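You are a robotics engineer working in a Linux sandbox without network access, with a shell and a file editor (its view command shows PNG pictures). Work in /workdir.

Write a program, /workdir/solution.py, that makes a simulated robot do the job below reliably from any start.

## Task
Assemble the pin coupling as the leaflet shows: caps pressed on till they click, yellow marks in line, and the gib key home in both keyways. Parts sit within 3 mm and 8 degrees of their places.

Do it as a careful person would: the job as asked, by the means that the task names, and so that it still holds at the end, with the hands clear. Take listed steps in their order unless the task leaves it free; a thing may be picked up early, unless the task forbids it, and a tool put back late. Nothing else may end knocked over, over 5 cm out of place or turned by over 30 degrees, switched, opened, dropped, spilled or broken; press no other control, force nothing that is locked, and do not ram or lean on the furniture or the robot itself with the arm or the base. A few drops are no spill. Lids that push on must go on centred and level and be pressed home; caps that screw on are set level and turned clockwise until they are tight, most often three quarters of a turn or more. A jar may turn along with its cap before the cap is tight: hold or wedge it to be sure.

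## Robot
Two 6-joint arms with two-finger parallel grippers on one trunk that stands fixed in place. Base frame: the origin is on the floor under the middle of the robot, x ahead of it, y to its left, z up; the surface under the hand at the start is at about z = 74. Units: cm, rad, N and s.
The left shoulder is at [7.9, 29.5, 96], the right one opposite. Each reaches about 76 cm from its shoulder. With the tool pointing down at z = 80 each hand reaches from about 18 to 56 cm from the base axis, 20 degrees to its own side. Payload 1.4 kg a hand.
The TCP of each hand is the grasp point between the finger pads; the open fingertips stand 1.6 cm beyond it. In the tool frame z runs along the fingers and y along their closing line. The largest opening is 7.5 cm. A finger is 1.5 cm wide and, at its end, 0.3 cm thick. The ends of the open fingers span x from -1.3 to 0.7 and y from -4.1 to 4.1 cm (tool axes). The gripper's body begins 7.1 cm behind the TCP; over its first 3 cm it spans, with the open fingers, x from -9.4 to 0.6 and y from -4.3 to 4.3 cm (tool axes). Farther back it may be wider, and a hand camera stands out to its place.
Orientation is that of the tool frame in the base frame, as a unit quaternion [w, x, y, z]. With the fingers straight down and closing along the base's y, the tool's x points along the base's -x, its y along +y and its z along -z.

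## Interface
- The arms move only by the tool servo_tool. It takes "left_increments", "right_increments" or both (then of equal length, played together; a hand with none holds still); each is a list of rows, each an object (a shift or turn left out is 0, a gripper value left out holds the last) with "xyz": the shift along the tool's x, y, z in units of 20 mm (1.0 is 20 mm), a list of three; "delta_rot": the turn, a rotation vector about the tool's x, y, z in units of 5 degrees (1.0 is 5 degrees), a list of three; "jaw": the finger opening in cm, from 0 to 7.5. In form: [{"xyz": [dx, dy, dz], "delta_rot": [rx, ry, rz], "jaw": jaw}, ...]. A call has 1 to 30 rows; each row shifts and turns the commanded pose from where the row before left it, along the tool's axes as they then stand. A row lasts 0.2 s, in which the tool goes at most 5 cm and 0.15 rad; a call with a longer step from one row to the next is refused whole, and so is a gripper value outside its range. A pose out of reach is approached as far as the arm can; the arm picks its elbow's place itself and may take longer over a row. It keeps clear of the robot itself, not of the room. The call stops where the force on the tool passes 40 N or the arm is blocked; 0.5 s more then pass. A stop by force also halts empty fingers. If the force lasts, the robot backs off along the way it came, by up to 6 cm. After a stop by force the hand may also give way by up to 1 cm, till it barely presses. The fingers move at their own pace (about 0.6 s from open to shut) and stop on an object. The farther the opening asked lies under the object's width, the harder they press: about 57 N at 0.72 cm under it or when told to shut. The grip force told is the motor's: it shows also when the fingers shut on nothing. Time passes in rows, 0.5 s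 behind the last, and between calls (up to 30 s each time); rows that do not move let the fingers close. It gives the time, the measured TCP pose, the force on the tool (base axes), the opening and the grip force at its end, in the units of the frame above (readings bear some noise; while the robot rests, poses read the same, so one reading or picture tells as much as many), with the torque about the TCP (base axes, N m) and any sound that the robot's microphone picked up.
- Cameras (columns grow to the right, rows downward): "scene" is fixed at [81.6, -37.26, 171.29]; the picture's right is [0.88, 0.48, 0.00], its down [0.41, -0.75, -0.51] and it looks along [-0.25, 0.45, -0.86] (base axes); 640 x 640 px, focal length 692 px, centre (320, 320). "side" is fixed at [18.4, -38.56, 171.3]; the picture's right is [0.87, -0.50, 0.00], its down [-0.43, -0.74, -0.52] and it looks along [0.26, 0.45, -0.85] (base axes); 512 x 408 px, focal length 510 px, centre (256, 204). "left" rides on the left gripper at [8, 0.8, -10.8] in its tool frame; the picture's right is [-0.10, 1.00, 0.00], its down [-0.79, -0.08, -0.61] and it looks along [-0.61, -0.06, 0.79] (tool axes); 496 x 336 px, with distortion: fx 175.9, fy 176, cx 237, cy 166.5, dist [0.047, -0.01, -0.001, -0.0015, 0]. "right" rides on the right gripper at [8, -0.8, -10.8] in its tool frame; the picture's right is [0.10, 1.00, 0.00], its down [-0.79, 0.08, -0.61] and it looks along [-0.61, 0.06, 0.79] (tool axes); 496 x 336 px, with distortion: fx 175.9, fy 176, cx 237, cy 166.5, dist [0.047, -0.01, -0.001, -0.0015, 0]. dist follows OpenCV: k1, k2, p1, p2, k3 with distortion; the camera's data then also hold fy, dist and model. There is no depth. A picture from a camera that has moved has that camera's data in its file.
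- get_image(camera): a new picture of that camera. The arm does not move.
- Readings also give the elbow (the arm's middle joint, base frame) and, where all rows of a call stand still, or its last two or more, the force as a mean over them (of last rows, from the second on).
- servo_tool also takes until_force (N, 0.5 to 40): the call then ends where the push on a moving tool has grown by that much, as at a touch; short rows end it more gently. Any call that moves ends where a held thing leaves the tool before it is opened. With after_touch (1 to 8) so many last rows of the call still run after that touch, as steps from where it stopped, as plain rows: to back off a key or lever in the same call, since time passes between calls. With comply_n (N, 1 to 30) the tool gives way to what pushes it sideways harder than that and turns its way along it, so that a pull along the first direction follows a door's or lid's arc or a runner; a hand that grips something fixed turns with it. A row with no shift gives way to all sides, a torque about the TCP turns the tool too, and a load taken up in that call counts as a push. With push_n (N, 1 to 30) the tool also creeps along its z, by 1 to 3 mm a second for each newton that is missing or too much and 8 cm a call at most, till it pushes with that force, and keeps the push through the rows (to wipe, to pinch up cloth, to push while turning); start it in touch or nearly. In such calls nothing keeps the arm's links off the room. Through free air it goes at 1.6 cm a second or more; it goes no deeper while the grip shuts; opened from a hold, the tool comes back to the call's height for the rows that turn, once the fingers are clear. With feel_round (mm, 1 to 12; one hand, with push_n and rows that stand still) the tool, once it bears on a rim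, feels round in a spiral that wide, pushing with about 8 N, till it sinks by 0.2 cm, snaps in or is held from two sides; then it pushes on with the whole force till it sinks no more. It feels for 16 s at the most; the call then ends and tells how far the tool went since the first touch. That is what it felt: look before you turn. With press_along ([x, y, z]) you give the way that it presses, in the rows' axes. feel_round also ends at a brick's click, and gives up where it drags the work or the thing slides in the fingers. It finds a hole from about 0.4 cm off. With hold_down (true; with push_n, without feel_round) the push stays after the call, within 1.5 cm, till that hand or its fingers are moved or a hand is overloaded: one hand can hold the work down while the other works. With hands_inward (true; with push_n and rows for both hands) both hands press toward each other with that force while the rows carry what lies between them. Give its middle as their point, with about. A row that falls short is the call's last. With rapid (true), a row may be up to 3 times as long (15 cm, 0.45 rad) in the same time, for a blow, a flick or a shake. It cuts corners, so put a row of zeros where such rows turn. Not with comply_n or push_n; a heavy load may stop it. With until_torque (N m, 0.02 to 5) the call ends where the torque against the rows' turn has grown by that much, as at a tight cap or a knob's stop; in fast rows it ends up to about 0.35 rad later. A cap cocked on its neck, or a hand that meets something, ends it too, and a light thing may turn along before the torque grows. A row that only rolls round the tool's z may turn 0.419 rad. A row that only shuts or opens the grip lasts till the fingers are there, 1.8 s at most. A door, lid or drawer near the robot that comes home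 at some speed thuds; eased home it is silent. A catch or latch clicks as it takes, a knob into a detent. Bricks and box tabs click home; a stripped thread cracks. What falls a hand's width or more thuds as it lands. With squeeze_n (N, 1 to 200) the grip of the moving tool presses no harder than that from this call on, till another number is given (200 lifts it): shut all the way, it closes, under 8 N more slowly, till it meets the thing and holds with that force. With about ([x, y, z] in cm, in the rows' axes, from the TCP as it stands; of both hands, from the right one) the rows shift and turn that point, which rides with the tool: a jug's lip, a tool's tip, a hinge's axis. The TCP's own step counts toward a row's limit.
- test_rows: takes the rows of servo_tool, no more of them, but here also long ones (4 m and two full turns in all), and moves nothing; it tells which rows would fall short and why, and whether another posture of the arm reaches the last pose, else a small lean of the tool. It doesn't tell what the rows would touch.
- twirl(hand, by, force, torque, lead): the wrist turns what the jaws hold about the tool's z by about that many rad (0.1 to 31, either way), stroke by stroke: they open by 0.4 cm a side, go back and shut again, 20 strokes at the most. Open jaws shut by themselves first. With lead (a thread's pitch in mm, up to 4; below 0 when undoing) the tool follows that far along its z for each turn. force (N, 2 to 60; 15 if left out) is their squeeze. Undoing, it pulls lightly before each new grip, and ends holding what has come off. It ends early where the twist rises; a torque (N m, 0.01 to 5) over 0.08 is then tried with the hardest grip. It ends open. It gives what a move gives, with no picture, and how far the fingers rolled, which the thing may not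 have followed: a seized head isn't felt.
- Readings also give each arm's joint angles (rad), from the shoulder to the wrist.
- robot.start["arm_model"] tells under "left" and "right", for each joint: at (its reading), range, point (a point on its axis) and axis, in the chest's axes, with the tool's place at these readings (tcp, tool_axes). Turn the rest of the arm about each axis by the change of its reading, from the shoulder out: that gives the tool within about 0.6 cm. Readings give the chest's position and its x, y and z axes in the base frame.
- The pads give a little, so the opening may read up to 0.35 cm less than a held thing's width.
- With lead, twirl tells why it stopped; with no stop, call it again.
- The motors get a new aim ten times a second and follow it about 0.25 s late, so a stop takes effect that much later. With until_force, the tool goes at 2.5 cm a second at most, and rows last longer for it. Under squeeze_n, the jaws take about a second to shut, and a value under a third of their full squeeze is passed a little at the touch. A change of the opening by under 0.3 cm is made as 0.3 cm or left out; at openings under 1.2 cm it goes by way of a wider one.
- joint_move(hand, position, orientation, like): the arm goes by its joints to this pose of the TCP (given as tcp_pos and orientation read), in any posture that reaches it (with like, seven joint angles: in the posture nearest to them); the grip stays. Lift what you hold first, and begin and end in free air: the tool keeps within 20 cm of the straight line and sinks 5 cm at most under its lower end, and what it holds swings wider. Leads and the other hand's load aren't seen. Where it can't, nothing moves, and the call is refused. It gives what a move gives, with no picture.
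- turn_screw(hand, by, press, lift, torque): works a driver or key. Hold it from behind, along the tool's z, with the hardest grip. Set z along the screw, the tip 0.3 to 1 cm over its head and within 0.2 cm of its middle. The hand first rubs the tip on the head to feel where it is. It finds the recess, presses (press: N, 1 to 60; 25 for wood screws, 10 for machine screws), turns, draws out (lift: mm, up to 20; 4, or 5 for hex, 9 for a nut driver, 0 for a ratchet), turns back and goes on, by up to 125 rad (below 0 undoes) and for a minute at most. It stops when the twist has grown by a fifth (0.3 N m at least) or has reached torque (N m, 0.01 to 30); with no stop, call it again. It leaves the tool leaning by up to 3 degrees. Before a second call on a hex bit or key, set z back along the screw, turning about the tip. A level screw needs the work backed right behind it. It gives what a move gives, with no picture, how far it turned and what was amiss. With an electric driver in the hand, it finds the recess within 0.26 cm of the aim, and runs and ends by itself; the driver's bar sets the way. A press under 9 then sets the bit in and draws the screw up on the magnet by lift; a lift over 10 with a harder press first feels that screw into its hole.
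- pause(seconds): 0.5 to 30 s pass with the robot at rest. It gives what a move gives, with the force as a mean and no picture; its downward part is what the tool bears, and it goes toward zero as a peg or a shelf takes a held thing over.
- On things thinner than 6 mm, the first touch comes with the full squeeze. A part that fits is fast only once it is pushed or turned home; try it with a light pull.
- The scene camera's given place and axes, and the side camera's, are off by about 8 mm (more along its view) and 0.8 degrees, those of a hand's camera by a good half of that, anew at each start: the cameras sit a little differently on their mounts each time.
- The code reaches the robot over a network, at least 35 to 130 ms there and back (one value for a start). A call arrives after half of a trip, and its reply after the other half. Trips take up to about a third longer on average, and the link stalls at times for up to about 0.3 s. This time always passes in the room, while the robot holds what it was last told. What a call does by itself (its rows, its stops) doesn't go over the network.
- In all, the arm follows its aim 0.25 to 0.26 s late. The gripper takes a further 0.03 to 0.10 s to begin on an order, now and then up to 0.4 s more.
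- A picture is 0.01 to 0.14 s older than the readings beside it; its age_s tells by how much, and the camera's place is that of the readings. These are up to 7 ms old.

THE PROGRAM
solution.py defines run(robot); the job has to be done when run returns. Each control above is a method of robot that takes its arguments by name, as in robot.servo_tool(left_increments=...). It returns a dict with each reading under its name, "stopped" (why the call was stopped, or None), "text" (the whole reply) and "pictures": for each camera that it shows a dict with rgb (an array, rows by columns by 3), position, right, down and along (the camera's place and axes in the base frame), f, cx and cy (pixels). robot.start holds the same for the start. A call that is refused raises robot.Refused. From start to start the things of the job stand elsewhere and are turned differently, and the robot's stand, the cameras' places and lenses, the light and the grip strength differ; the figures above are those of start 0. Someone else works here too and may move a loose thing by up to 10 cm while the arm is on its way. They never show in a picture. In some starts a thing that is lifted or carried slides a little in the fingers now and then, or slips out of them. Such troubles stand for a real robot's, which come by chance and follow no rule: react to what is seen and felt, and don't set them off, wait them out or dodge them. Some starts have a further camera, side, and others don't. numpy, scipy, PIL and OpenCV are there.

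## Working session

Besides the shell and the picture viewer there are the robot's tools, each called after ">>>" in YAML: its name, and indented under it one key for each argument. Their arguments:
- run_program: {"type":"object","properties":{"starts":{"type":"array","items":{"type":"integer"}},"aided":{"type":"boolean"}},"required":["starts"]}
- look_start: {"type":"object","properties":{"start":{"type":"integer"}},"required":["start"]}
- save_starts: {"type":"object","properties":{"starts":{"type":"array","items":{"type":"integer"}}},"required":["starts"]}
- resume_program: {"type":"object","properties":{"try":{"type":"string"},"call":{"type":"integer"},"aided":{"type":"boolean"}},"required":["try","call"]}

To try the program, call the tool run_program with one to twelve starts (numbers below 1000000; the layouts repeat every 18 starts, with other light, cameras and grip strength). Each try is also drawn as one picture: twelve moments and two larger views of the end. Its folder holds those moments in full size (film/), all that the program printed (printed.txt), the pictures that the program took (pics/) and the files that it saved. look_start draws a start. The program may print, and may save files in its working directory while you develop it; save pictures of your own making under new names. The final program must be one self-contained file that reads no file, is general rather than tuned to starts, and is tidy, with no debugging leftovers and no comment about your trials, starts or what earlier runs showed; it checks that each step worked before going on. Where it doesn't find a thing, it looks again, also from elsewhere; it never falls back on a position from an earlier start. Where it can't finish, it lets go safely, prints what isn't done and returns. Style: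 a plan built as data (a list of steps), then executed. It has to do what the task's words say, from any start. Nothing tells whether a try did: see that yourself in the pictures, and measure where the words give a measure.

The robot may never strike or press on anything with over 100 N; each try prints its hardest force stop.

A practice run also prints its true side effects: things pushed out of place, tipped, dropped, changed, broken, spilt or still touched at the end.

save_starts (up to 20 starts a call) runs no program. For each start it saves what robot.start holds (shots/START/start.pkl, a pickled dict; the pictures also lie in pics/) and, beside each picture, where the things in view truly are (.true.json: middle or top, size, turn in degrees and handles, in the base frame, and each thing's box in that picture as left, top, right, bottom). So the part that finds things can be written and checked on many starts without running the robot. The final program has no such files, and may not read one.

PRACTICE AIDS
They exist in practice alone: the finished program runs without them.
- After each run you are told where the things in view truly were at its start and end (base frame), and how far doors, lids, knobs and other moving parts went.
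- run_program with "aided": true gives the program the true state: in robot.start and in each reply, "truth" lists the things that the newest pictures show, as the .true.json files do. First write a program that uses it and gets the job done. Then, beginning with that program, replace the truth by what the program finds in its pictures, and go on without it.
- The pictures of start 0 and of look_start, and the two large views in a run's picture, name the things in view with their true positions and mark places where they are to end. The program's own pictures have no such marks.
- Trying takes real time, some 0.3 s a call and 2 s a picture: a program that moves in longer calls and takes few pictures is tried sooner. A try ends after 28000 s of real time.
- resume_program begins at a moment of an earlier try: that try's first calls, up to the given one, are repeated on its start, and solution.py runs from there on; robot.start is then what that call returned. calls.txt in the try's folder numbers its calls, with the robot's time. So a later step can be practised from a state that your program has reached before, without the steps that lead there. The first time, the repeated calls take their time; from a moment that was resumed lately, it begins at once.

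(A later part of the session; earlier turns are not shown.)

```bash
cd /workdir && cat p/70_scene.py p/72_search.py
```

```text
# ---------------------------------------------------------------- the scene

FAIR_RATE, GOOD_RATE, MOST_SURPRISE = 0.23, 0.35, 30
POOR_MERIT, DOUBTFUL_MERIT, GOOD_MERIT, CLEAR_MERIT, FAIR_MERIT, SURE_MERIT = 0.6, 0.75, 1.0, 1.15, 1.25, 1.7


class Scene:
    """The things and the hands, kept up to date from pictures."""

    def __init__(self, robot):
        self.robot, self.belief, self.things, self.table_colours = robot, Belief(), [], {}
        self.ends = (-56.0, 56.0)     # how far the table is known to go to the right and to the left
        self.bare = np.zeros((0, 3))  # points at which the table's top was seen
        self.lost = []                # and near which parts went missing
        self.shunned = []             # hands and tool poses with which the present step went wrong
        self.begun = []               # kinds and seats: where that step may have left a part
        self.hands = {name: Hand(self.belief, name, robot.start) for name in SIDES}
        self.cameras = {name: hand.camera for name, hand in self.hands.items()}
        for name, picture in robot.start["pictures"].items():
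            if name not in self.cameras:
                axes = Rotation.from_matrix(np.c_[picture["right"], picture["down"], picture["along"]])
                self.cameras[name] = Frame(self.belief, pose(picture["position"], axes.as_matrix()),
                                           spread_of(0.7, 0.7, 1.3, 0.7, 0.7, 0.7))

    def all(self, *kinds):
        return [thing for thing in self.things if thing.kind in kinds]

    def doubts(self, thing):
        """How many reasons there are not to count on a thing."""
        troubles = sum(norm(T[:3, 3] - thing.middle) < 3 for _, T in self.shunned) * (thing.state == "loose")
        return 0 if thing.state in ("held", "seated") else troubles + (thing.merit < FAIR_MERIT)

    def lacks(self, kinds):
        return [kind for kind in kinds if sum(not self.doubts(thing) for thing in self.all(kind)) < kind.count]

    def has_room(self, kind, T):
        """Whether such a thing at T would keep out of the known things, and a little away from the leaflet."""
        return all(thing.kind.shape.distance(carry(inv(thing.T) @ T, kind.shape.core)).min() > (1.2 if thing.kind is LEAFLET else -0.3)
                   for thing in self.things)

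    def add(self, kind, local, spread, parent=None):
        self.things.append(Thing(self.belief, kind, local, spread, parent))
        return self.things[-1]

    def on(self, thing):
        return [other for other in self.things if other.parent is thing]

    def forget(self, thing):
        for other in self.on(thing):
            other.attach(None)
        self.things.remove(thing)
        self.belief.drop(thing)

    def racks_under(self, thing):
        return [rack for rack in self.all(*RACKS) if rack.kind.shape.distance(carry(inv(rack.T), [thing.T[:3, 3]]))[0] < 0.5]

    def lose(self, thing):
        """Forgets a part that isn't where it was, with the rack that it stood in and all that is on that."""
        racks = set(self.racks_under(thing))
        self.lost.append(np.r_[thing.middle[:2], TABLE + 1])
        for other in [other for other in self.things if other is thing or racks & set(self.racks_under(other))]:
            self.forget(other)

    def failures(self, hand, T):
        """How often the present step has gone wrong with a hand about a pose."""
        return sum(math.exp(-norm((T - there)[:3, 3] / 4) ** 2 - norm((T - there)[:3, :3] / 0.5) ** 2)
                   for who, there in self.shunned if who is hand)

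    def ground_at(self, point):
        """The height of the fixed things' top at a point."""
        heights = [TABLE]
        for thing in self.all(*FIXTURES):
            over = carry(inv(thing.T), [[*point[:2], TABLE + 50]])
            for solid in thing.kind.shape.solids:
                near, far = solid.span(over, -Z[None], 0)
                heights += [TABLE + 50 - near[0]] * bool(far[0] > near[0])
        return max(heights)

    def grounds(self, view, uv, height):
        """The heights of the surfaces on which a thing may stand whose middle, that high over them, shows there."""
        levels = TABLE + np.array([0, PLATE_TOP, 1.17, 2.0, FLANGE_TOP])
        return [z for z in levels if any(abs(self.ground_at(p) - z) < 0.15 for p in view.on_plane(uv + disc(3, 3), z + height))]

    def placed(self, but=None):
        return [(thing.kind.shape, thing.T) for thing in self.things if thing is not but]

    def picture(self, camera, picture=None, keep=False):
        """Takes a picture. One to keep gets a frame of its own, which stays when the hand moves on."""
        frame = self.cameras[camera]
        view = View(picture or self.robot.get_image(camera=camera)["pictures"][camera], frame.copy() if keep else frame)
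        shapes = [(hand.shape, hand.T) for hand in self.hands.values()]
        shapes += [(arm_shape(hand.side, hand.true_q), pose()) for name, hand in self.hands.items() if name != camera]
        view.robot = [(shape, inv(view.frame.T) @ T) for shape, T in shapes]
        view.balance(view.paint(shapes + self.placed(), 4), self.table_colours.get(camera))
        self.table_colours[camera] = view.table_colour
        return view

    def blockers(self, view, shape, T, but=None):
        return view.before(shape, T, self.placed(but) + view.robot_shapes())

    def sight(self, view, thing, most_surprise=MOST_SURPRISE):
        """Fits a thing in a picture and learns from the fit if it is sound."""
        shape, A = thing.kind.shape, thing.rates_from(view.frame)
        fit = view.fit(shape, thing.T, A @ self.belief.P @ A.T, self.blockers(view, shape, thing.T, thing))
        if fit and fit.rate > (GOOD_RATE if fit.loose else FAIR_RATE) and fit.surprise < most_surprise:
            self.belief.absorb(A, fit.H, fit.g)
            view.seen[thing] = fit
        return view.seen.get(thing)

    def sight_fingers(self, view, hand):
        A = hand.rates_from(view.frame)
        fit = view.fit(hand.shape, hand.T, A @ self.belief.P @ A.T, [])
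        if fit and fit.rate > GOOD_RATE:
            self.belief.absorb(A, fit.H, fit.g)
            hand.finger_looks += 1

    def mind_slide(self, view, hand):
        """Lets the held part slide up or down in the fingers if the hand's picture fits that clearly better."""
        thing, shape, slide = hand.held, hand.held.kind.shape, level_spread(hand.held.T, 0.05, 0.5, 0.5, 0.4)
        blockers, spread = self.blockers(view, shape, thing.T, thing), thing.doubt(view.frame)
        stayed, slid = (view.fit(shape, thing.T, spread + more, blockers) for more in (0, slide))
        if stayed and slid and slid.rate > max(GOOD_RATE, stayed.rate + 0.15):
            thing.loosen(slide)
            hand.allow_slip(0.05, 1, 0.1)
            return True
        return False

    def near(self, point, reach):
        return [thing for thing in self.things if thing.kind.holds and norm(thing.middle - point) < reach]

    def look(self, camera, *wanted, keep=False):
        """Takes a picture and learns from the large things in it and from the wanted ones."""
        view, hand = self.picture(camera, keep=keep), self.hands.get(camera)
        if hand and not hand.held and hand.width > 1.2 and hand.finger_looks < 16:
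            self.sight_fingers(view, hand)
        if hand and hand.held:
            self.mind_slide(view, hand)
        for thing in dict.fromkeys(self.all(BASE) + self.all(UPPER, *FIXTURES) + list(wanted)):
            if view.shows(view.pixels(carry(thing.T, thing.kind.shape.corners))).any():
                self.sight(view, thing)
        return view


# ---------------------------------------------------------------- finding things

TURNS = np.radians(np.arange(0, 360, 4))
GRID = np.stack(np.meshgrid(np.arange(10, 110), np.arange(-90, 90), TABLE, indexing="ij"), -1)[:, :, 0]


def best_match(plan, inner, outer, yaws):
    """How well and where on a map of the GRID one box stands out from a larger one; each has a middle x and half sizes."""
    x, y = np.mgrid[-30:31, -30:31].astype(np.float32)
    found = []
    for yaw in np.radians(yaws):
        u, v = x * math.cos(yaw) + y * math.sin(yaw), y * math.cos(yaw) - x * math.sin(yaw)
        under, around = (ramp(length - abs(u - at), -0.5, 0.5) * ramp(width - abs(v), -0.5, 0.5) for at, length, width in (inner, outer))
        around -= under
        match = cv2.filter2D(plan, -1, under / under.sum() - around / around.sum(), borderType=cv2.BORDER_CONSTANT)
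        found.append((match.max(), pose(GRID[np.unravel_index(match.argmax(), match.shape)], turn(yaw * Z))))
    return max(found, key=first)


def resting(kind, middle, tilt, yaw, ground):
    """The pose of a thing at rest on the ground with its middle over that point."""
    R = turn(yaw * Z) @ turn(tilt * Y)
    return pose(np.r_[(middle - R @ kind.shape.middle)[:2], ground - (kind.shape.corners @ R[2]).min()], R)


@dataclass(eq=False)
class Seat:
    """A place for a part: a pose in a parent frame."""
    parent: Frame
    local: np.ndarray
    rims: tuple = ()       # how high over its place the part is at each rim that it passes on its way in
    bite: float = 0.0      # and when it has caught, so that it may be pressed
    force: float = 0.0     # with which it has to be pressed home
    clicks: bool = False
    lean: float = 0.0      # by which the part has room to lean in it

    @property
    def T(self):
        return self.parent.T @ self.local if self.parent else self.local

    @property
    def depth(self):
        return max(self.rims, default=0.0)

    def over(self, height):
        return self.T @ pose(height * Z) if self.rims else shifted(self.T, height * Z)

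    def turned(self, angle):
        return replace(self, local=self.local @ spun(angle))

    def leant(self, share=1.0):
        """The place of a part that leans back by a share of its room. Leaning forward, the key is hard to grip."""
        pivot = pose(self.depth / 2 * Z)
        return replace(self, local=self.local @ pivot @ pose(R=turn(share * self.lean * X)) @ inv(pivot))

    def leanings(self):
        return [self.leant(share) for share in ((1, 0, -1) if self.lean else (0,))]

    def heights(self):
        """The places of a part that has stuck on its way in."""
        return [replace(self, local=self.local @ pose(height * Z), rims=(max(self.depth - height, 0.0),))
                for height in np.arange(0.4, self.depth + 0.1, 0.2)]


def sockets_for(scene, kind, but=None):
    """The free places in the racks where such a part can stand."""
    seats = [Seat(rack, pose((x, 0, z)), (depth,), depth - 0.3, lean=rad(leans[kind.name]))
             for rack in scene.all(*RACKS) for x, z, depth, leans in rack.kind.sockets if kind.name in leans]
    return [seat for seat in seats if set(scene.near(carry(seat.T, kind.shape.middle), 1.5)) <= {but}]


def keyway_scores(view, shaft, blockers):
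    """For each of the TURNS of a shaft that was fitted in a picture, how much of its keyway then shows."""
    T = view.seen[shaft].seen
    T = T @ spun(-azimuth(T[:3, 0]))
    plain, scores = view.outline(PLAIN_SHAFT, T, blockers, 0.7), np.zeros(len(TURNS))
    top = plain.points[:, 2] > 6.1
    for i, angle in enumerate(TURNS if top.sum() >= 8 else ()):
        line = view.outline(KEYWAY, T @ spun(angle), blockers, 0.8)
        if len(line.uv):
            own = ((cdist(line.uv, plain.uv) > 1.5) | (abs(line.normals @ plain.normals.T) < 0.8)).all(1)
            scores[i] = 0.8 * (view.support(line) - 0.25) @ (own * np.where(line.points[:, 2] > 6.19, 1, 0.1))
        rim, gap = view.support(plain)[top], unit(plain.points[top, :2]) @ spun(angle)[:2, 1] > 0.955
        scores[i] += 0.7 * (rim.mean() - rim[gap]).sum()
    return scores


class Search:
    """Finds what is missing from the scene in some pictures."""

    def __init__(self, scene, views):
        self.scene, self.views, self.masks = scene, views, {}

    def cover(self, view, things, robot=False):
        """The mask of some things, and of the robot."""
        key = view, robot, self.scene.belief.stamp, *things
        if key not in self.masks:
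            placed = [(thing.kind.shape, thing.T) for thing in things] + view.robot_shapes() * robot
            self.masks = dict(list(self.masks.items())[-80:] + [(key, view.paint(placed, 2).astype(np.float32))])
        return self.masks[key]

    def unexplained(self, view, uv):
        """How surely some pixels show something that isn't known yet."""
        return view.read(view.colours["any"], uv) * (1 - view.read(self.cover(view, self.scene.things, True), uv))

    def spots(self, view, colour, covers, thinnest, thickest):
        """The middles of patches of a colour, beside some things, whose half widths lie in a range."""
        mask = (view.colours[colour] * (1 - self.cover(view, covers, True)) > 0.5).astype(np.uint8)
        _, labels, stats, _ = cv2.connectedComponentsWithStats(1 - mask, connectivity=4)
        depth = cv2.distanceTransform(mask | (stats[labels, 4] < 300), cv2.DIST_L2, 5)
        depth = cv2.GaussianBlur(depth, (0, 0), 0.8)
        uv = np.argwhere((depth >= cv2.dilate(depth, np.ones((7, 7)))) & (depth > 1))[:, ::-1]
        found, around = [], np.linspace(0, 2 * math.pi, 24, endpoint=False)
        for u, v in sorted(uv, key=lambda at: -depth[at[1], at[0]]):
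            p = view.on_plane((u, v), TABLE + 1)[0]
            half = depth[v, u] / view.scale(p)
            rim = (u, v) + (2 * depth[v, u] + 3) * np.c_[np.cos(around), np.sin(around)]
            if (15 < p[0] < 90 and abs(p[1]) < 70 and thinnest < half < thickest
                    and view.read(view.colours[colour], rim).min() < 0.3
                    and all(math.hypot(u - a, v - b) > 2.5 * depth[b, a] for a, b in found)):
                found.append((u, v))
                yield np.array([u, v], float), half

    def merit(self, view, kind, T, but=None):
        """How well a picture bears out such a thing at T, from about 0 to 2, and how much that counts."""
        shape = kind.shape
        blockers = self.scene.blockers(view, shape, T, but)
        line, core = view.outline(shape, T, blockers, 2.0), carry(T, shape.core)
        core = view.pixels(core[view.sees(core, blockers)])
        if len(line.uv) < 8 or len(core) < 15:
            return 0.0, 0.0
        share = {name: view.read(colour, core).mean() for name, colour in view.colours.items()}
        fill = ramp(share["any"], 0.1, 0.7) * ramp(share[kind.colour], 0.05, 0.35)
        hull = cv2.convexHull(view.pixels(carry(T, shape.corners)).astype(np.float32))[:, 0]
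        rim = np.vstack([hull + s * (np.roll(hull, 1, 0) - hull) for s in (0.17, 0.5, 0.83)])
        lengths = np.tile(norm(np.roll(hull, 1, 0) - hull, axis=1), 3)
        out = np.tile(unit(hull - np.roll(hull, 1, 0))[:, ::-1] * (1, -1), (3, 1))
        halo = self.unexplained(view, rim + 3 * out) @ lengths / lengths.sum()
        if kind.colour == "grey":
            warmth, around = (view.read(view.colours["warmth"], uv) for uv in (core, rim + 4 * out))
            warmer = ramp(np.median(warmth) - max(np.percentile(around, 35), -0.04), 0.04, 0.13)
            fill = max(fill, warmer * (1 - ramp(share["any"] - share["grey"], 0.1, 0.5)))
        edges = view.agreement(line, blur=0.6) / shape.contrast
        alike = self.cover(view, [thing for thing in self.scene.things if thing is not but and kind.colour in thing.kind.shows])
        merit = edges + fill * (1 - view.read(alike, core).mean() * ramp(edges, 0.42, 0.2)) - halo
        if kind.mark and view.sees(carry(T, [kind.mark]), blockers)[0]:
            merit += 0.5 * (view.read(view.colours["tan"], view.pixels(carry(T, kind.mark) + np.c_[disc(0.3, 0.3), np.zeros(5)])).max() - 1)
        return merit, line.share ** 2 * min(view.scale(T[:3, 3]) / 6, 2) ** 2

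    def joint_merit(self, kind, T, source=None, but=None):
        """The mean merit in all pictures of a pose that was found in one of them."""
        merits = []
        for view in self.views:
            at = T
            if view is not source and view.shows(view.pixels(carry(T, kind.shape.middle))):
                line = view.outline(kind.shape, T, self.scene.blockers(view, kind.shape, T, but), 2.5)
                if len(line.uv) >= 8:
                    spread = 2 * spread_in(inv(T) @ source.frame.T, source.frame.doubt(view.frame)) if source else 0
                    at = view.sweep(T, line, spread + spread_of(0.12, 0.12, 0.12, 0, 0, 0))[0]
            merits.append(self.merit(view, kind, at, but))
        merits, weights = np.array(merits).T
        return merits @ weights / (weights.sum() + 0.03)

    def guesses(self, view, kind, uv, tilts):
        """The poses of such a thing that suit a spot best, with their merits."""
        ranked = []
        for tilt in map(rad, tilts):
            height = carry(resting(kind, np.zeros(3), tilt, 0, 0), kind.shape.middle)[2]
            for ground in self.scene.grounds(view, uv, height) if kind.holds else [TABLE]:
                middle = view.on_plane(uv, ground + height)[0]
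                for yaw in np.radians(np.arange(0, 360, 10 if kind.shape.radius > 4 else 20) if tilt or kind.mark else [0]):
                    T = resting(kind, middle, tilt, yaw, ground)
                    line = view.outline(kind.shape, T, self.scene.blockers(view, kind.shape, T), 3.0)
                    if len(line.uv) >= 6:
                        T, score = view.sweep(T, line, level_spread(T, 0.25 * kind.shape.radius + 0.2, 0))
                        ranked.append((score * line.share ** 0.3, tilt, T))
        ranked.sort(key=first, reverse=True)
        for _, tilt, T in ranked[:8 if kind.mark else 3]:
            spread = level_spread(T, 0.4, 6, *((6, 0.2) if tilt else ()))
            fit = view.fit(kind.shape, T, spread, self.scene.blockers(view, kind.shape, T))
            if fit and self.scene.has_room(kind, fit.T):
                yield self.merit(view, kind, fit.seen)[0], fit.T, tilt

    def explain(self, view, uv, half, kinds):
        """Adds the thing that accounts best for a spot, if one does."""
        patch = uv + disc(math.ceil(half * view.scale(view.on_plane(uv, TABLE)[0])), 1)
        kinds = [kind for kind in kinds if view.read(view.colours[kind.colour], patch).mean() > 0.25]
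        best = GOOD_MERIT, None, None, None
        for rests in (slice(0, 1), slice(1, None)):
            for kind in kinds if best[0] < SURE_MERIT else ():
                guesses = list(self.guesses(view, kind, uv, kind.rests[rests]))
                for merit, T, tilt in guesses:
                    if merit > max(GOOD_MERIT, max(guess[0] for guess in guesses) - 0.2):
                        best = max(best, (self.joint_merit(kind, T, view), kind, T, tilt), key=first)
        merit, kind, T, tilt = best
        if kind:
            self.admit(kind, T, level_spread(T, 1.5, 6, *((6, 0.2) if tilt else ())), merit, view)

    def admit(self, kind, T, spread, merit, source=None):
        thing = self.scene.add(kind, T, spread)
        thing.merit = merit
        for view in sorted(self.views, key=lambda other: other is not source):
            self.scene.sight(view, thing)
        return thing

    def find(self, kinds, thinnest, thickest, colour="any"):
        """Looks for some kinds of things on the table or, by their colour, also on other things."""
        for view in self.views if self.scene.lacks(kinds) else ():
            def covers():
                return [thing for thing in self.scene.things if colour in ("any", *thing.kind.shows)]

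            for uv, half in list(self.spots(view, colour, covers(), thinnest, thickest)):
                if self.scene.lacks(kinds) and view.read(self.cover(view, covers(), True), uv + disc(4, 1)).mean() < 0.8:
                    self.explain(view, uv, half, kinds)

    def find_table(self):
        """Finds the table's ends, and the leaflet as the place of its size where no picture shows the table."""
        bare = np.zeros(GRID.shape[:2], np.float32)
        for view in self.views:
            uv = view.pixels(GRID)
            bare = np.maximum(bare, view.shows(uv) * (1 - view.read(view.colours["any"], uv)))
        wide = GRID[0, (bare > 0.8).sum(0) > 12, 1]
        self.scene.ends, self.scene.bare = (wide.min() + 1, wide.max() - 1), GRID[bare > 0.8]
        match, T = best_match(-bare, (6, 6, 21.2), (4.5, 7.5, 24), range(-99, 100, 3))
        if match > 0.5:
            self.admit(LEAFLET, T, level_spread(T, 1.5, 2), SURE_MERIT)

    def wood_map(self):
        """For each point of the GRID, how surely the pictures show unknown wood just over it, from -1 to 1."""
        votes, weights = 0.0, 1.0
        for view in self.views:
            uv = view.pixels(GRID + 1.1 * Z)
            free = view.shows(uv) * (1 - view.read(self.cover(view, self.scene.things, True), uv))
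            weight = free * (view.f[0] / norm(GRID - view.eye, axis=-1)) ** 2
            votes, weights = votes + weight * (2 * view.read(view.colours["tan"], uv) - 1), weights + weight
        return (votes / weights).astype(np.float32)

    def find_racks(self):
        """Finds where the missing racks stand, and then which is which."""
        kinds, places = self.scene.lacks(RACKS), []
        for rack in self.scene.all(*kinds):
            self.scene.forget(rack)
        plan = self.wood_map()
        for _ in kinds:
            match, T = best_match(plan, (0, 9.5, 2.4), (0, 12.5, 4.0), range(0, 180, 3))
            plan[(abs(carry(inv(T), GRID)[..., :2]) < (10.5, 3.2)).all(-1)] = 0
            places += [T] * bool(match > 0.6)
        fits = [{kind: max((self.fitted(kind, T @ V, 0.6, 3) for V in (pose(), spun(math.pi))), key=first) for kind in kinds}
                for T in places]
        order = max(permutations(kinds, len(places)), key=lambda order: sum(fit[kind][0] for fit, kind in zip(fits, order)))
        for fit, kind in zip(fits, order):
            merit, T, view = fit[kind]
            if merit > GOOD_MERIT:
                self.admit(kind, T, level_spread(T, 0.6, 2), merit, view)

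    def fitted(self, kind, T, *spread):
        """The mean merit of a thing fitted near T in each picture, and its pose in the best picture with that picture."""
        found = [(0.03, 0.0, T, None)]
        for view in self.views:
            fit = view.fit(kind.shape, T, level_spread(T, *spread), self.scene.blockers(view, kind.shape, T))
            if fit:
                merit, weight = self.merit(view, kind, fit.seen)
                found.append((weight, merit, fit.T, view))
        weights, merits = np.array([entry[:2] for entry in found]).T
        return merits @ weights / weights.sum(), *found[np.argmax(weights * merits)][2:]

    def best_of(self, kind, places, but=None):
        merits = [self.joint_merit(kind, place.T, but=but) for place in places]
        return max(zip(merits, places), key=first, default=(0.0, None))

    def find_at(self, kind, choices):
        """Looks for parts of a kind, for one in each of some lists of places."""
        for merit, place in sorted((self.best_of(kind, places) for places in choices), key=first, reverse=True):
            spread = (0.25, 12, 2 + deg(place.lean) / 6, 0.03) if kind is KEY else (0.25, 3, 0.15, 0.03)
            if merit > DOUBTFUL_MERIT and self.scene.lacks([kind]):
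                merit, T, view = self.fitted(kind, place.T, *spread)
                if merit > CLEAR_MERIT:
                    self.admit(kind, T, level_spread(T, *spread), merit, view).depth = place.depth

    def find_in_racks(self, kind):
        sockets = [socket for socket in sockets_for(self.scene, kind) if self.joint_merit(kind, socket.T) > 0.4]
        turns = TURNS[::4] if kind.keyed else [0]
        self.find_at(kind, [[place for angle in turns for place in socket.turned(angle).leanings()] for socket in sockets])

    def worth(self, thing):
        """The mean merit of a known thing in the pictures, and how much that counts."""
        merits, weights = np.array([self.merit(view, thing.kind, view.seen[thing].seen if thing in view.seen else thing.T, thing)
                                    for view in self.views]).T
        return merits @ weights / (weights.sum() + 1e-6), weights.sum()

    def review(self, things):
        """Forgets those of some things that the pictures show not to be there."""
        for thing in things:
            merit, weight = self.worth(thing)
            if weight > 0.3 and merit < POOR_MERIT:
                self.scene.forget(thing)
            elif weight > 0.3:
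                thing.merit = merit

    def find_all(self):
        self.review([thing for thing in self.scene.things if thing.state == "loose" or thing.kind in RACKS])
        for kind, seat in self.scene.begun:
            if self.scene.lacks([kind]) and not set(self.scene.near(carry(seat.T, kind.shape.middle), 2.5)) & set(self.scene.all(kind)):
                self.find_at(kind, [[seat] + seat.heights()])
        self.find([BASE, UPPER], 2, 9)
        if not self.scene.all(LEAFLET):
            self.find_table()
        self.find_racks()
        for kind in self.scene.lacks(PARTS):
            self.find_in_racks(kind)
        self.find([SHAFT, CENTRING, PIN, BUFFER, CAP, *self.scene.lacks([WASHER, KEY])], 0.2, 2)
        for kind in PARTS[1:]:
            self.find([kind], 0.25, 2, kind.colour)
```

```bash
cd /workdir && cat p/74_room.py p/76_grips.py
```

```text
# ---------------------------------------------------------------- room to move in

STAND = Shape(block((-20, 16.5), (-44, 44), (0, 86)), block((-20, 11), (-36, 36), (0, 130)))
ARM_GAP = 5.0       # between the balls of the two arms
TRAVEL_GAP = 1.5    # round a travelling hand
SAFE_HEIGHT = TABLE + 8.5     # over all loose things, wherever they may be
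CARES = (1.0, 0.5, 0.1)       # shares of the usual room round the hand and its joints, to be tried in turn


class Room:
    """What the hands have to keep clear of, as it stands now."""

    def __init__(self, scene, but=None, care=1.0):
        placed = [(STAND, pose())] + [(thing.kind.shape, thing.T) for thing in scene.things
                                      if thing is not but and thing.state != "held"]
        self.shapes = [(shape, inv(T)) for shape, T in placed]
        self.middles = np.array([carry(T, shape.middle) for shape, T in placed])
        self.radii = np.array([shape.radius for shape, _ in placed])
        self.right_end, self.left_end = scene.ends
        self.need = care * hand_skin()[:, 4]

    def gap(self, points, need):
        """The least room to spare, up to 3 cm, round points that each need some."""
        _, y, z = points.T
        gap = min(3.0, (np.minimum(z - TABLE, np.minimum(self.left_end - y, y - self.right_end)) - need).min())
        near = cdist(self.middles, points) < self.radii[:, None] + need + gap
        for i in np.flatnonzero(near.any(1)):
            shape, back = self.shapes[i]
            gap = min(gap, (shape.distance(carry(back, points[near[i]])) - (need + 0 * y)[near[i]]).min())
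        return gap

    def hand_gap(self, T, width):
        return self.gap(carry(T, hand_points(width)), self.need)


def hand_points(width):
    return hand_skin()[:, :3] + np.outer(hand_skin()[:, 3] * width / 2, Y)


def balls_gap(ours, theirs):
    return min((cdist(a[:, :3], b[:, :3]) - a[:, 3:] - b[:, 3]).min() for a, b in zip(ours, theirs))


def balls_at(hand, *poses):
    return np.concatenate([hand.balls(angles_of(hand.side, T)) for T in poses], axis=1)


def straight(side, start, end, step):
    """The joint angles along a straight move."""
    shift, spin = end[:3, 3] - start[:3, 3], turn_of(start[:3, :3].T @ end[:3, :3])
    n = max(1, math.ceil(norm(shift) / step), math.ceil(norm(spin) / 0.1))
    return [angles_of(side, pose(start[:3, 3] + s * shift, start[:3, :3] @ turn(s * spin))) for s in np.arange(1, n + 1) / n]


def raised(hand, T, height):
    """A pose lifted to at least that height, and drawn toward the shoulder as far as it then has to be."""
    inward = unit((root_of(hand.side) - T[:3, 3]) * (1, 1, 0))
    for back in (0, 1, 2, 4, 7, 11, -3, -6) if height > T[2, 3] else ():
        lifted = shifted(T, (height - T[2, 3]) * Z + back * inward)
        if hand.leeway_at(angles_of(hand.side, lifted)) > 0.02:
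            return lifted
    return raised(hand, T, height - 2) if height > T[2, 3] else T


def paced(side, corners):
    """A way through joint angles, its corners rounded and cut into rows that start and end gently."""
    corners = [q for a, b in zip(corners, corners[1:]) for q in np.linspace(a, b, 4)[:-1]] + [corners[-1]]
    for _ in range(2):
        corners = [corners[0]] + [a + s * (b - a) for a, b in zip(corners, corners[1:]) for s in (0.25, 0.75)] + [corners[-1]]
    poses = [chain(side, q)[0] for q in corners]
    steps = [twist_of(inv(a) @ b) for a, b in zip(poses, poses[1:])]
    gone = np.cumsum([0] + [max(norm(d[:3]) / 3.6, norm(d[3:]) / 0.12) + 1e-6 for d in steps])
    pace = np.cumsum([0.5] + [1] * max(0, math.ceil(gone[-1] - 1.4)) + [0.6, 0.3])
    return list(np.array([np.interp(pace * gone[-1] / pace[-1], gone, q) for q in np.transpose(corners)]).T)


def parks_of(side):
    """Poses in which a hand waits, ever farther out of the other's way."""
    return [pose(root_of(side) + reach * spun(rad(swing * side))[:3, 0] + 3 * Z, attitude(rad(swing * side), rad(tilt)))
            for reach, swing, tilt in ((27, 6, 10), (21, 15, 0), (22, 35, 0), (22, 60, 0))]


def detours(hand, goal):
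    """Ever longer lists of joint angles by which a hand may go to a pose."""
    held = carry(hand.held.local, hand.held.kind.shape.corners) if hand.held else np.zeros((0, 3))
    below = [(np.vstack([held, PAD_END * Z]) @ -T[2, :3]).max() for T in (hand.T, goal)]
    far, top = norm((goal - hand.T)[:2, 3]) > 5, max(hand.T[2, 3], goal[2, 3])

    def ends(height):
        return [angles_of(hand.side, raised(hand, T, max(height, far * (SAFE_HEIGHT + hang)))) for T, hang in zip((hand.T, goal), below)]

    for height in (0, top + 2, top + 5, top + 9, top + 14):
        yield ends(height)
    first, last = ends(top + 5)
    for park in parks_of(hand.side)[:2]:
        yield [first, angles_of(hand.side, park), last]
    for aside in np.random.default_rng(0).normal(0, (0.5, 0.4, 0.4, 0.4, 0.1, 0.4), (16, 6)):
        if hand.leeway_at((first + last) / 2 + aside) > 0.05:
            yield [first, (first + last) / 2 + aside, last]


def find_way(room, hand, other, goal, width, care=1.0):
    """Rows of joint angles that take a hand to a pose clear of everything, or None."""
    balls, start, end = other.balls(), hand.true_q, angles_of(hand.side, goal)

    def room_at(q):
        T = chain(hand.side, q)[0]
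        gap = room.hand_gap(T, width)
        if hand.held:
            gap = min(gap, room.gap(carry(T @ hand.held.local, hand.held.kind.shape.skin), 0.0))
        return gap, T[:3, 3]

    ends, apart = [room_at(start), room_at(end)], min(ARM_GAP, balls_gap(hand.balls(), balls)) - 1.5 + care

    def is_clear(q):
        if balls_gap(hand.balls(q), balls) < apart:
            return False
        gap, p = room_at(q)
        return gap > min([care * TRAVEL_GAP] + [there - 0.3 + care * (0.2 + 0.15 * norm(p - end)) for there, end in ends])

    for vias in detours(hand, goal) if is_clear(end) else ():
        way = paced(hand.side, [start, *vias, end])
        if all(is_clear(q) for a, b in zip([start] + way, way) for q in ((a + b) / 2, b)):
            return way
    return None


# ---------------------------------------------------------------- choosing grips

TILTS = np.radians([-32, -25, -15, -5, 5, 15, 25, 33, 40, 46, 51, 55, 58, 62])
SPINS = [spun(rad(angle)) for angle in range(0, 360, 15)]
KEY_SPINS = [spun(rad(angle)) for angle in range(-45, 46, 15)]     # closing fingers turn the key in a round hole
MARGINS = {0.7: 0.0, 0.45: 0.3, 0.25: 1.0}     # room between an open finger and the part, and its cost
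REGRIP_COST, RETRY_COST = 4.0, 3.0


@dataclass(eq=False)
class Grip:
    hold: Hold
    local: np.ndarray     # the part's pose in the tool frame


@dataclass(eq=False)
class Stance:
    """How a hand stands to a part that it takes or puts down."""
    cost: float
    hand: Hand
    grip: Grip
    variant: np.ndarray   # a turn of the part that makes no difference to the job
    opening: float
    lift: float           # how much higher the part and the open fingers are free

    def tool(self, P):
        return P @ self.variant @ inv(self.grip.local)


@dataclass
class Route:
    """A grip for a part and the seat that it takes the part to, with the cost of the whole way."""
    cost: float = math.inf
    pick: Stance = None
    seat: Seat = None


def pad_point(tilt, rise):
    """The point of a pad that is to meet a part, that high over the pad's lowest corner."""
    ahead, _, up = attitude(0, tilt)
    outline = np.array([(PAD_NEAR, 0, -4), (PAD_NEAR, 0, PAD_END), (PAD_FAR, 0, PAD_END), (pad_far_edge(-4), 0, -4)])
    u, h = outline @ ahead, outline @ up
    k = h.argmin()
    near, far = np.interp(h[k] + rise, h[k::-1], u[k::-1]), np.interp(h[k] + rise, h[k:], u[k:])
    return up * (h[k] + rise) + ahead * min((near + far) / 2, near + 0.6)


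def pinching(point, heading, tilt, rise):
    R = attitude(heading, tilt)
    return pose(point - R @ pad_point(tilt, rise), R)


def fingertips(T):
    """The height of the fingers' lowest corner."""
    return carry(T, [(PAD_NEAR, 0, PAD_END), (PAD_FAR, 0, PAD_END)])[:, 2].min()


def variants_of(kind):
    return [pose()] if kind.keyed else SPINS


def is_upright(P):
    return P[2, 2] > math.cos(rad(28))


def is_sound(kind, grip):
    """Whether the fingers meet the part with their pads alone."""
    return kind.shape.distance(carry(inv(grip.local), hand_points(grip.hold.width + 0.2))).min() > 0.02


@lru_cache(maxsize=20)
def upright_grips(kind):
    grips = [Grip(hold, inv(pinching(hold.pinch, rad(heading), tilt, hold.rise)))
             for hold in kind.holds for heading in hold.headings for tilt in TILTS]
    return [grip for grip in grips if is_sound(kind, grip)]


def lying_grips(kind, P):
    """The grips for a part that doesn't stand, each with the end of it that is to come up."""
    ground, grips = carry(P, kind.shape.corners)[:, 2].min(), []
    ends = [pose()] + [pose(2 * kind.shape.middle[2] * Z, turn(math.pi * Y))] * kind.two_way
    headings = azimuth(P[:3, 2]) + np.radians([0, 180] if P[2, 2] > -0.9 else np.arange(0, 360, 30))
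    for hold, V in product([hold for hold in kind.holds if hold.lying], ends):
        point = carry(P @ V, hold.pinch)
        rises = {min(rise, point[2] - ground - 0.14) for rise in (0.65, 0.4)}
        grips += [(Grip(hold, inv(pinching(point, heading, tilt, rise)) @ P @ V), [V])
                  for heading, tilt, rise in product(headings, TILTS, rises)]
    return [(grip, variants) for grip, variants in grips if is_sound(kind, grip)]


def hover_of(hand, T, height):
    """The pose that high over a tool's pose, drawn back along the fingers' gap as far as it has to be."""
    behind = unit(np.cross(Z, T[:3, 1]))
    hovers = [shifted(T, height * Z + back * behind) for back in (0, 1, 2.5, 4)]
    return next((hover for hover in hovers if hand.leeway_at(angles_of(hand.side, hover)) > 0.02), hovers[0])


def awkwardness(hand, T, depth, least):
    """What speaks against a tool pose from which the hand also has to rise by depth."""
    q = angles_of(hand.side, T)
    spare = hand.leeway_at(q)
    if spare > least:
        spare = min(spare, hand.leeway_at(angles_of(hand.side, shifted(T, (depth + 0.4) * Z))))
    if spare <= least:
        return math.inf
    return 0.12 / (spare + 0.02) + ((tilt_of(T) - rad(15)) / rad(35)) ** 2 + 0.1 * q[5] ** 2


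class Planner:
    """Finds how to bring one part to a seat: at once, or by way of places where it is gripped anew."""

    def __init__(self, scene, thing, care=1.0):
        self.scene, self.thing, self.kind, self.room = scene, thing, thing.kind, Room(scene, thing, care)
        self.least_leeway = 0.02 * care

    def stance(self, hand, grip, P, variants, depth):
        """The best way to have the part at P in that grip, or None."""
        best, tools = None, [P @ V @ inv(grip.local) for V in variants]
        wider = [2.2 * abs(V[1, 0]) * (self.kind is KEY) for V in variants]
        costs = [awkwardness(hand, T, depth, self.least_leeway) + grip.hold.cost + more + RETRY_COST * self.scene.failures(hand, T)
                 for T, more in zip(tools, wider)]
        for i in np.argsort(costs):
            if costs[i] >= (best.cost if best else math.inf):
                break
            lift = max(depth, carry(P, self.kind.shape.corners)[:, 2].max() - fingertips(tools[i])) + 1.2
            hover = hover_of(hand, tools[i], lift)
            for margin, cost in MARGINS.items() if hand.leeway_at(angles_of(hand.side, hover)) > self.least_leeway else ():
                opening = grip.hold.width + 2 * margin + wider[i]
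                gap = self.room.hand_gap(tools[i], opening)
                if gap > 0 and all(self.room.hand_gap(T, opening) > 0 for T in (hover, (hover + tools[i]) / 2)):
                    cost += costs[i] + 4 * max(0.25 - gap, 0)
                    if not best or cost < best.cost:
                        best = Stance(cost, hand, grip, variants[i], opening, lift)
                    break
        return best

    def picks(self, P, depth, variants=None):
        """The ways to take the part from a pose, the best first."""
        if is_upright(P):
            grips = [(grip, variants or variants_of(self.kind)) for grip in upright_grips(self.kind)]
        else:
            grips = lying_grips(self.kind, P)
        stances = [self.stance(hand, grip, P, variants, depth) for hand in self.scene.hands.values() for grip, variants in grips]
        return sorted(filter(None, stances), key=lambda stance: stance.cost)

    def put(self, hand, grip, seat, short=0.0):
        """The best way to have the part in a seat, or that much short of it."""
        stance = self.stance(hand, grip, seat.over(short), variants_of(self.kind), max(seat.depth - short, 0))
        if stance and seat.lean:
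            leant = self.stance(hand, grip, seat.leant().over(short), [stance.variant], 0)
            return leant and replace(leant, cost=(leant.cost + stance.cost) / 2, lift=max(leant.lift, stance.lift))
        return stance and replace(stance, lift=stance.lift + short)

    def leg(self, picks, seat, limit=math.inf):
        """The best route to a seat with one of some grips; it has no grip if none costs less than the limit."""
        best = Route()
        for pick in picks:
            if pick.cost >= min(best.cost, limit):
                break
            put = self.put(pick.hand, pick.grip, seat)
            if put and pick.cost + put.cost < min(best.cost, limit):
                best = Route(pick.cost + put.cost, pick, seat)
        return best

    @cached_property
    def free_spots(self):
        """Points on the table with room for the part, those that both hands reach best first."""
        around = disc(max(self.kind.shape.radius + 2, 4), 0.5)
        around, spots = np.c_[around, np.full(len(around), 0.7)], []
        grid = [np.array([x, y, TABLE]) for x in range(24, 62, 2) for y in range(-40, 41, 2)]
        for p in sorted(grid, key=lambda p: sum((norm(p - root_of(side)) - 42) ** 2 for side in SIDES.values())):
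            if (len(spots) < 12 and all(norm(p - q) > 7 for q in spots)
                    and (norm(self.scene.bare - p, axis=1) < 4).sum() > 40 and self.room.gap(p + around, 0.0) > 0.1):
                spots.append(p)
        return spots

    def stands(self, anyhow=False):
        """Places where the part can stand for a while, the safest first."""
        places = sockets_for(self.scene, self.kind, self.thing)
        if 0 in self.kind.rests or anyhow:
            places += [Seat(None, pose(p)) for p in self.free_spots]
        return [replace(seat, local=seat.local @ V) for seat in places for V in (SPINS[::2] if self.kind.keyed else [pose()])]

    def beds(self):
        """Places where it can lie."""
        return [Seat(None, resting(self.kind, p, rad(tilt), rad(yaw), TABLE))
                for p in self.free_spots for tilt in self.kind.rests if 0 < abs(tilt) < 180 for yaw in range(0, 360, 30)]

    def by_stand(self, picks, seat, best):
        """The best route to a seat by way of a stand, unless another one is better."""
        lasts = self.picks(seat.T, seat.depth)[:40]
        for stand in self.stands():
            extra = REGRIP_COST + 4 * (self.kind is PIN and not stand.rims)
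            second = self.leg(lasts, replace(stand.leant(), lean=0), best.cost - extra - picks[0].cost)
            first = self.leg(picks[:40], stand, best.cost - extra - second.cost) if second.pick else Route()
            if first.pick:
                best = replace(first, cost=first.cost + second.cost + extra)
        return best

    def to_stand(self, picks):
        """A route that brings a lying part to stand, if need be after laying it down elsewhere."""
        stands = self.stands()
        best = min([Route()] + [self.leg(picks, stand) for stand in stands], key=lambda route: route.cost)
        firsts = () if best.pick else sorted((self.leg(picks, bed) for bed in self.beds()), key=lambda route: route.cost)
        for first in [route for route in firsts if route.pick]:
            seconds = self.picks(first.seat.T, 0.0)
            if any(self.leg(seconds, stand).pick for stand in stands):
                return first
        return best

    def route(self, seat):
        thing, best = self.thing, Route()
        picks = self.picks(thing.T, thing.depth, KEY_SPINS if self.kind is KEY and thing.depth < 2 else None)
        if picks and thing.turn_known:
            best = self.leg(picks, seat)
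            if best.cost > REGRIP_COST + 2:
                best = self.by_stand(picks, seat, best)
        return self.to_stand(picks) if picks and not best.pick and not is_upright(thing.T) else best
```

```bash
cd /workdir && cat p/80_motion.py p/84_lookout.py
```

```text
# ---------------------------------------------------------------- moving

TAKE_UP = rad(0.03)       # a joint's play is taken up for a move longer than this
LEAST_TURN = rad(1.2)     # the wrist's friction swallows a smaller turn
STIFFNESS = 13.0          # N for each cm that the hand is pushed up from its aim
TOUCH_FORCE = 8.0


class Trouble(Exception):
    """A step didn't go as it should."""


class GiveUp(Exception):
    """A step can't be done."""


def rows_through(poses):
    """The rows of servo_tool that lead from the first of some poses through the others."""
    rows = []
    for a, b in zip(poses, poses[1:]):
        step = twist_of(inv(a) @ b)
        n = math.ceil(max(norm(step[:3]) / 4.8, norm(step[3:]) / 0.145, 0.1))
        rows += [{"xyz": (turn(-i * step[3:] / n) @ step[:3] / n / 2).tolist(),
                  "delta_rot": (np.degrees(step[3:]) / n / 5).tolist()} for i in range(n)]
    return rows


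def trailing(behind, way, most):
    """How far something that follows the joints loosely is behind them after they have gone a way."""
    for step in np.diff(way, axis=0):
        behind = np.clip(behind + step, -most, most)
    return behind


def steadied(hand, T, point):
    """A tool pose with the hand's present turn if that is too near to mend; a point in its frame keeps its place."""
    R = hand.T[:3, :3]
    return T if norm(turn_of(R.T @ T[:3, :3])) > LEAST_TURN else pose(carry(T, point) - R @ point, R)


class Motion:
    """Moves the hands to true poses, making up for the arms' errors, play and friction."""

    def __init__(self, robot, scene):
        self.robot, self.scene, self.clicks = robot, scene, 0

    def other(self, hand):
        return next(other for other in self.scene.hands.values() if other is not hand)

    def call(self, hand, rows, **options):
        """Plays some rows and takes in the readings. Returns whether it went unstopped."""
        before = hand.q
        try:
            reply = self.robot.servo_tool(**{hand.name + "_increments": rows}, **options)
        except self.robot.Refused as refusal:
            raise Trouble(f"a move was refused: {refusal}") from None
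        for each in self.scene.hands.values():
            each.read(reply)
        self.clicks += any(sound in str(reply.get("heard")) for sound in ("snap", "click"))
        hand.play = trailing(hand.play, [before, hand.q], PLAY)
        hand.lag = np.where(abs(hand.q - before) > TAKE_UP, np.sign(hand.q - before) * LAG, hand.lag)
        hand.stir(hand.q - before, 3 if reply["stopped"] or "push_n" in options else 1)
        if hand.held and not hand.grips(hand.hold):
            self.scene.lose(hand.held)
            name, hand.held = hand.held.kind.name, None
            raise Trouble(f"the {name} left the fingers")
        return not reply["stopped"]

    def play(self, hand, way, jaw=None, **options):
        """Takes a hand through true joint angles. Returns whether it got there."""
        q, (play, lag), first = hand.true_q, (hand.play, hand.lag), (hand.play, hand.lag)
        readings, aims = [hand.q], [hand.q + lag]
        for target in way:
            sense = np.sign(target - q)
            q, play, lag = np.where(abs(target - q) > TAKE_UP, (target, sense * PLAY, sense * LAG), (q, play, lag))
            readings.append(hand.reading_for(target) + play)
            aims.append(readings[-1] + lag)
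        rows = rows_through([chain(hand.side, aim)[0] for aim in aims])
        if jaw is not None:
            rows[0]["jaw"] = float(min(jaw, 7.5))
        if not all(self.call(hand, rows[at:at + 30], **options) for at in range(0, len(rows), 30)):
            return False
        hand.play, hand.lag = trailing(first[0], readings[:-1] + [hand.q], PLAY), trailing(first[1], aims, LAG)
        self.scene.belief.stamp += 1
        return norm((chain(hand.side, way[-1])[0] - hand.T)[:3, 3]) < 1.5

    def jaw(self, hand, width, **options):
        self.call(hand, [{"jaw": float(min(width, 7.5))}], **options)

    def line(self, hand, *poses, step=1.0, partly=False, **options):
        """Goes straight from pose to pose; if partly, no farther than the arm reaches."""
        way = [q for a, b in zip((hand.T, *poses), poses) for q in straight(hand.side, a, b, step)]
        least = min(-0.08, hand.leeway_at(hand.true_q) - 0.02)
        within = list(takewhile(lambda q: hand.leeway_at(q) > least, way))
        if len(within) < len(way) and not partly:
            raise Trouble(f"the {hand.name} hand can't reach that far")
        return bool(within) and self.play(hand, within, **options)

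    def lower(self, hand, T, force, step=0.3, up=Z):
        """Goes level to over a pose and then down to it, unless it touches something first."""
        return self.line(hand, shifted(T, up * (up @ (hand.T - T)[:3, 3])), T, step=step, until_force=force)

    def rise(self, hand, free, height, up=Z):
        """Draws the hand straight up until it is free, and on to a height; a load on it swallows part of a lift."""
        clear, goal = shifted(hand.T, free * up), hover_of(hand, hand.T, height)
        for _ in range(3):
            self.line(hand, *[clear] * bool(hand.T[2, 3] < clear[2, 3]), goal, step=0.7, partly=True)
            if hand.T[2, 3] > goal[2, 3] - 0.5:
                return

    def press(self, hand, force, up, **options):
        """Pushes down with a force and takes the load off again."""
        self.call(hand, [{"xyz": [0, 0, 0]}] * 5, push_n=force, press_along=(-up @ hand.T[:3, :3]).tolist(), **options)
        load = (hand.force - hand.idle) @ up
        if load > 4:
            self.line(hand, shifted(hand.T, (load - 2) / STIFFNESS * up))

    def travel(self, hand, T, then=None, jaw=None):
        """Goes to a pose by a clear way. The other hand makes room there, and at the pose that comes then."""
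        other, needed = self.other(hand), balls_at(hand, T, T if then is None else then)
        for attempt, care in enumerate((1.0, 1.0, 0.5, 0.1)):
            if attempt or balls_gap(other.balls(), needed) < ARM_GAP:
                if not self.park(other, needed, 5.0 * attempt) or attempt > 2:
                    self.park(hand)
                    self.park(other, needed, 5.0 * attempt)
            way = find_way(Room(self.scene), hand, other, T, max(hand.width, jaw or 0), care)
            if way and self.play(hand, way, jaw):
                return
            needed = np.concatenate([needed, hand.balls()], axis=1)
        raise Trouble(f"no way for the {hand.name} hand")

    def park(self, hand, needed=None, spare=0.0):
        """Draws a hand back, so far that the balls that the other arm needs are free, if it can with some to spare."""
        room = Room(self.scene)
        parks = [(math.inf if needed is None else balls_gap(balls_at(hand, T), needed) - ARM_GAP, T)
                 for T in parks_of(hand.side) if room.hand_gap(T, hand.width) > 1]
        for care, (gap, T) in product(CARES, sorted(parks, key=lambda park: max(spare - park[0], 0))):
            if gap > 0 and norm((hand.T - T)[:3, 3]) < 2:
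                return True
            way = gap > 0 and find_way(room, hand, self.other(hand), T, hand.width, care)
            if way:
                return self.play(hand, way)
        return False

    def park_both(self):
        """Returns whether both hands are drawn back."""
        left, right = self.scene.hands.values()
        return (self.park(left) & self.park(right)) or (self.park(left) & self.park(right))


# ---------------------------------------------------------------- looking round

SURVEY = ((0, 0), (-10, 20), (10, 18), (8, 40), (-8, 40))     # from the lower half, to each hand's own side
WIDE = ((50, 27), (42, 30), (60, 25), (35, 34), (70, 24))     # a camera's dip in degrees and its distance
CLOSE = ((50, 16), (40, 18), (60, 17), (45, 21), (32, 24))
CAMERA_DIP = rad(52.4)     # of a hand's camera with the fingers straight down
SURE_RATE = 0.45


def way_of(bearing, dip):
    return np.array([math.cos(bearing) * math.cos(dip), math.sin(bearing) * math.cos(dip), -math.sin(dip)])


def looking_at(hand, point, bearing, dip, distance, over, aside):
    """The tool's pose whose camera sees a point along a bearing and dip, that far off the line to the fingers."""
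    R = attitude(bearing + aside, CAMERA_DIP + over - dip)
    return pose(point - distance * way_of(bearing, dip) - R @ hand.camera.local[:3, 3], R)


def viewpoint(room, hand, point, bearing, ways):
    """A free pose from which a hand's camera sees a point along a bearing, or None."""
    for aside, (dip, distance) in product(np.radians([0, 30, -30]), ways):
        T = looking_at(hand, point, bearing, rad(dip), distance, rad(20), aside)
        if hand.leeway_at(angles_of(hand.side, T)) > 0.08 and fingertips(T) > SAFE_HEIGHT and room.hand_gap(T, 7.5) > 2:
            return T
    return None


class Lookout:
    """Takes the cameras to where they see what is needed."""

    def __init__(self, scene, motion):
        self.scene, self.motion = scene, motion
        self.fixed = [name for name in scene.cameras if name not in scene.hands]

    def first_look(self):
        pictures = self.scene.robot.start["pictures"]
        views = [self.scene.picture(name, pictures[name]) for name in self.fixed + list(self.scene.hands) if name in pictures]
        Search(self.scene, views).find([BASE, UPPER], 2, 9)

    def go(self, hand, T):
        """Takes an empty hand to a viewpoint. Returns whether it got there."""
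        if T is None or hand.held:
            return False
        try:
            self.motion.travel(hand, T, jaw=7.5)
        except Trouble:
            return False
        return True

    def search(self, stops, swing=0.0):
        """Looks at some points, each with a hand, and brings the scene up to date."""
        scene, kept = self.scene, []
        scene.lost.clear()
        try:
            for hand, point in stops:
                if self.go(hand, viewpoint(Room(scene), hand, point, azimuth(point - root_of(hand.side)) + swing, WIDE)):
                    kept.append(scene.look(hand.name, *scene.near(point, 15), keep=True))
            self.motion.park_both()
            Search(scene, [scene.look(name, *scene.things) for name in self.fixed] + kept).find_all()
        finally:
            for view in kept:
                scene.belief.drop(view.frame)

    def survey(self, swing=0.0):
        x, y = self.scene.all(BASE)[0].T[:2, 3] if self.scene.all(BASE) else (50, 0)
        self.search([(hand, np.array([x + dx, y + dy * hand.side, TABLE + 2]))
                     for hand in self.scene.hands.values() for dx, dy in SURVEY], swing)

    def seek_lost(self):
        if self.scene.lost:
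            self.search(list(product(self.scene.hands.values(), self.scene.lost)))

    def confirm(self, hand, thing, doubt=0.0):
        """Looks at a part that a hand has come to, and at what stands round it; all may be off by some doubt."""
        scene = self.scene
        near = [other for other in scene.near(thing.middle, 9) if other.state == "loose"]
        for other in near + scene.racks_under(thing):
            if not other.parent:
                other.loosen(level_spread(other.T, doubt, 4 * doubt, 0, 0.1 * doubt))
        view = scene.look(hand.name, thing, *near)
        if thing not in view.seen or (view.seen[thing].rate < SURE_RATE and Search(scene, [view]).worth(thing)[0] < GOOD_MERIT):
            scene.lose(thing)
            raise Trouble(f"the {thing.kind.name} isn't where it was")
        return view

    def circle(self, point, *bearings):
        """Brings a camera close to a point again and again, along bearings as new as can be. Yields its hand."""
        room, taken = Room(self.scene), list(bearings)
        places = [(hand, bearing, viewpoint(room, hand, point, bearing, CLOSE))
                  for hand in self.scene.hands.values() for bearing in np.radians(np.arange(0, 360, 30))]
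        places = [place for place in places if place[2] is not None]

        def worth(place):
            hand, bearing, T = place
            return min([1.8] + [abs(wrap(bearing - other)) for other in taken]) - 0.01 * norm((T - hand.T)[:3, 3])

        while places:
            places.sort(key=worth)
            hand, bearing, T = places.pop()
            if self.go(hand, T):
                taken.append(bearing)
                yield hand

    def find_keyway(self, shaft):
        """Looks at a standing shaft from several sides until its keyway shows clearly."""
        scores = np.zeros(len(TURNS))
        for hand in islice(self.circle(carry(shaft.T, (0, 0, 5.5))), 5):
            view = self.confirm(hand, shaft, 0.5)
            scores += keyway_scores(view, shaft, self.scene.blockers(view, SHAFT.shape, shaft.T, shaft))
            if scores.max() > scores[abs(wrap(TURNS - TURNS[scores.argmax()])) > rad(25)].max() + 6:
                break
        off = wrap(TURNS[scores.argmax()] - azimuth(shaft.T[:3, 0]))
        if not shaft.turn_known or abs(off) > rad(12):
            shaft.rebase(spun(off))
            shaft.loosen(spread_of(0, 0, 0, 0, 0, 5))
        shaft.turn_known = True

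    def watch(self, hand, tool, then):
        """Brings the other hand's camera to where it sees the held part from another side, with the tool at a pose."""
        other, room, part = self.motion.other(hand), Room(self.scene), hand.held
        P, balls = tool @ part.local, balls_at(hand, hand.T, tool, then)
        point = carry(P, part.kind.shape.middle)
        ray = unit(point - (tool @ hand.camera.local)[:3, 3])
        blockers = [(hand.shape, tool), (arm_shape(hand.side, angles_of(hand.side, tool)), pose())] + self.scene.placed(part)

        def worth(eye):
            points = carry(P, part.kind.shape.edges(carry(inv(P), eye), 0.25)[0])
            seen = np.ones(len(points), bool)
            for shape, T in blockers:
                if shape.may_hide(T, eye, point, part.kind.shape.radius):
                    seen &= ~shape.hides(carry(inv(T), points), carry(inv(T), eye), shape.slack)
            return seen.mean() * (1.05 - (unit(point - eye) @ ray) ** 2)

        ways = [(worth(point - 22 * way_of(bearing, dip)), bearing, dip)
                for bearing in np.radians(np.arange(0, 360, 15)) for dip in np.radians([20, 32, 45, 60])]
        options = sorted([(score / distance, bearing, dip, distance) for score, bearing, dip in ways
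                          for distance in (17, 20, 24, 29, 35)], reverse=True)
        eye, (right, down, along) = other.camera.T[:3, 3], carry(inv(other.camera.T), point)
        blockers.append((other.shape, other.T))
        present = (abs(right) < along and -0.7 * along < down < 0.2 * along) * worth(eye) / norm(point - eye)
        for score, bearing, dip, distance in options:
            if 0.7 * score <= present:
                return
            for over, aside in np.radians([(12, 35), (12, -35), (24, 0), (24, 25), (24, -25), (0, 42), (0, -42)]):
                T = looking_at(other, point, bearing, dip, distance, over, aside)
                if (other.leeway_at(angles_of(other.side, T)) > 0.08 and balls_gap(balls_at(other, T), balls) > ARM_GAP + 1
                        and fingertips(T) > SAFE_HEIGHT - 1 and room.hand_gap(T, other.width) > TRAVEL_GAP):
                    way = find_way(room, other, hand, T, other.width)
                    if way:
                        self.motion.play(other, way)
                        return
                    break
```

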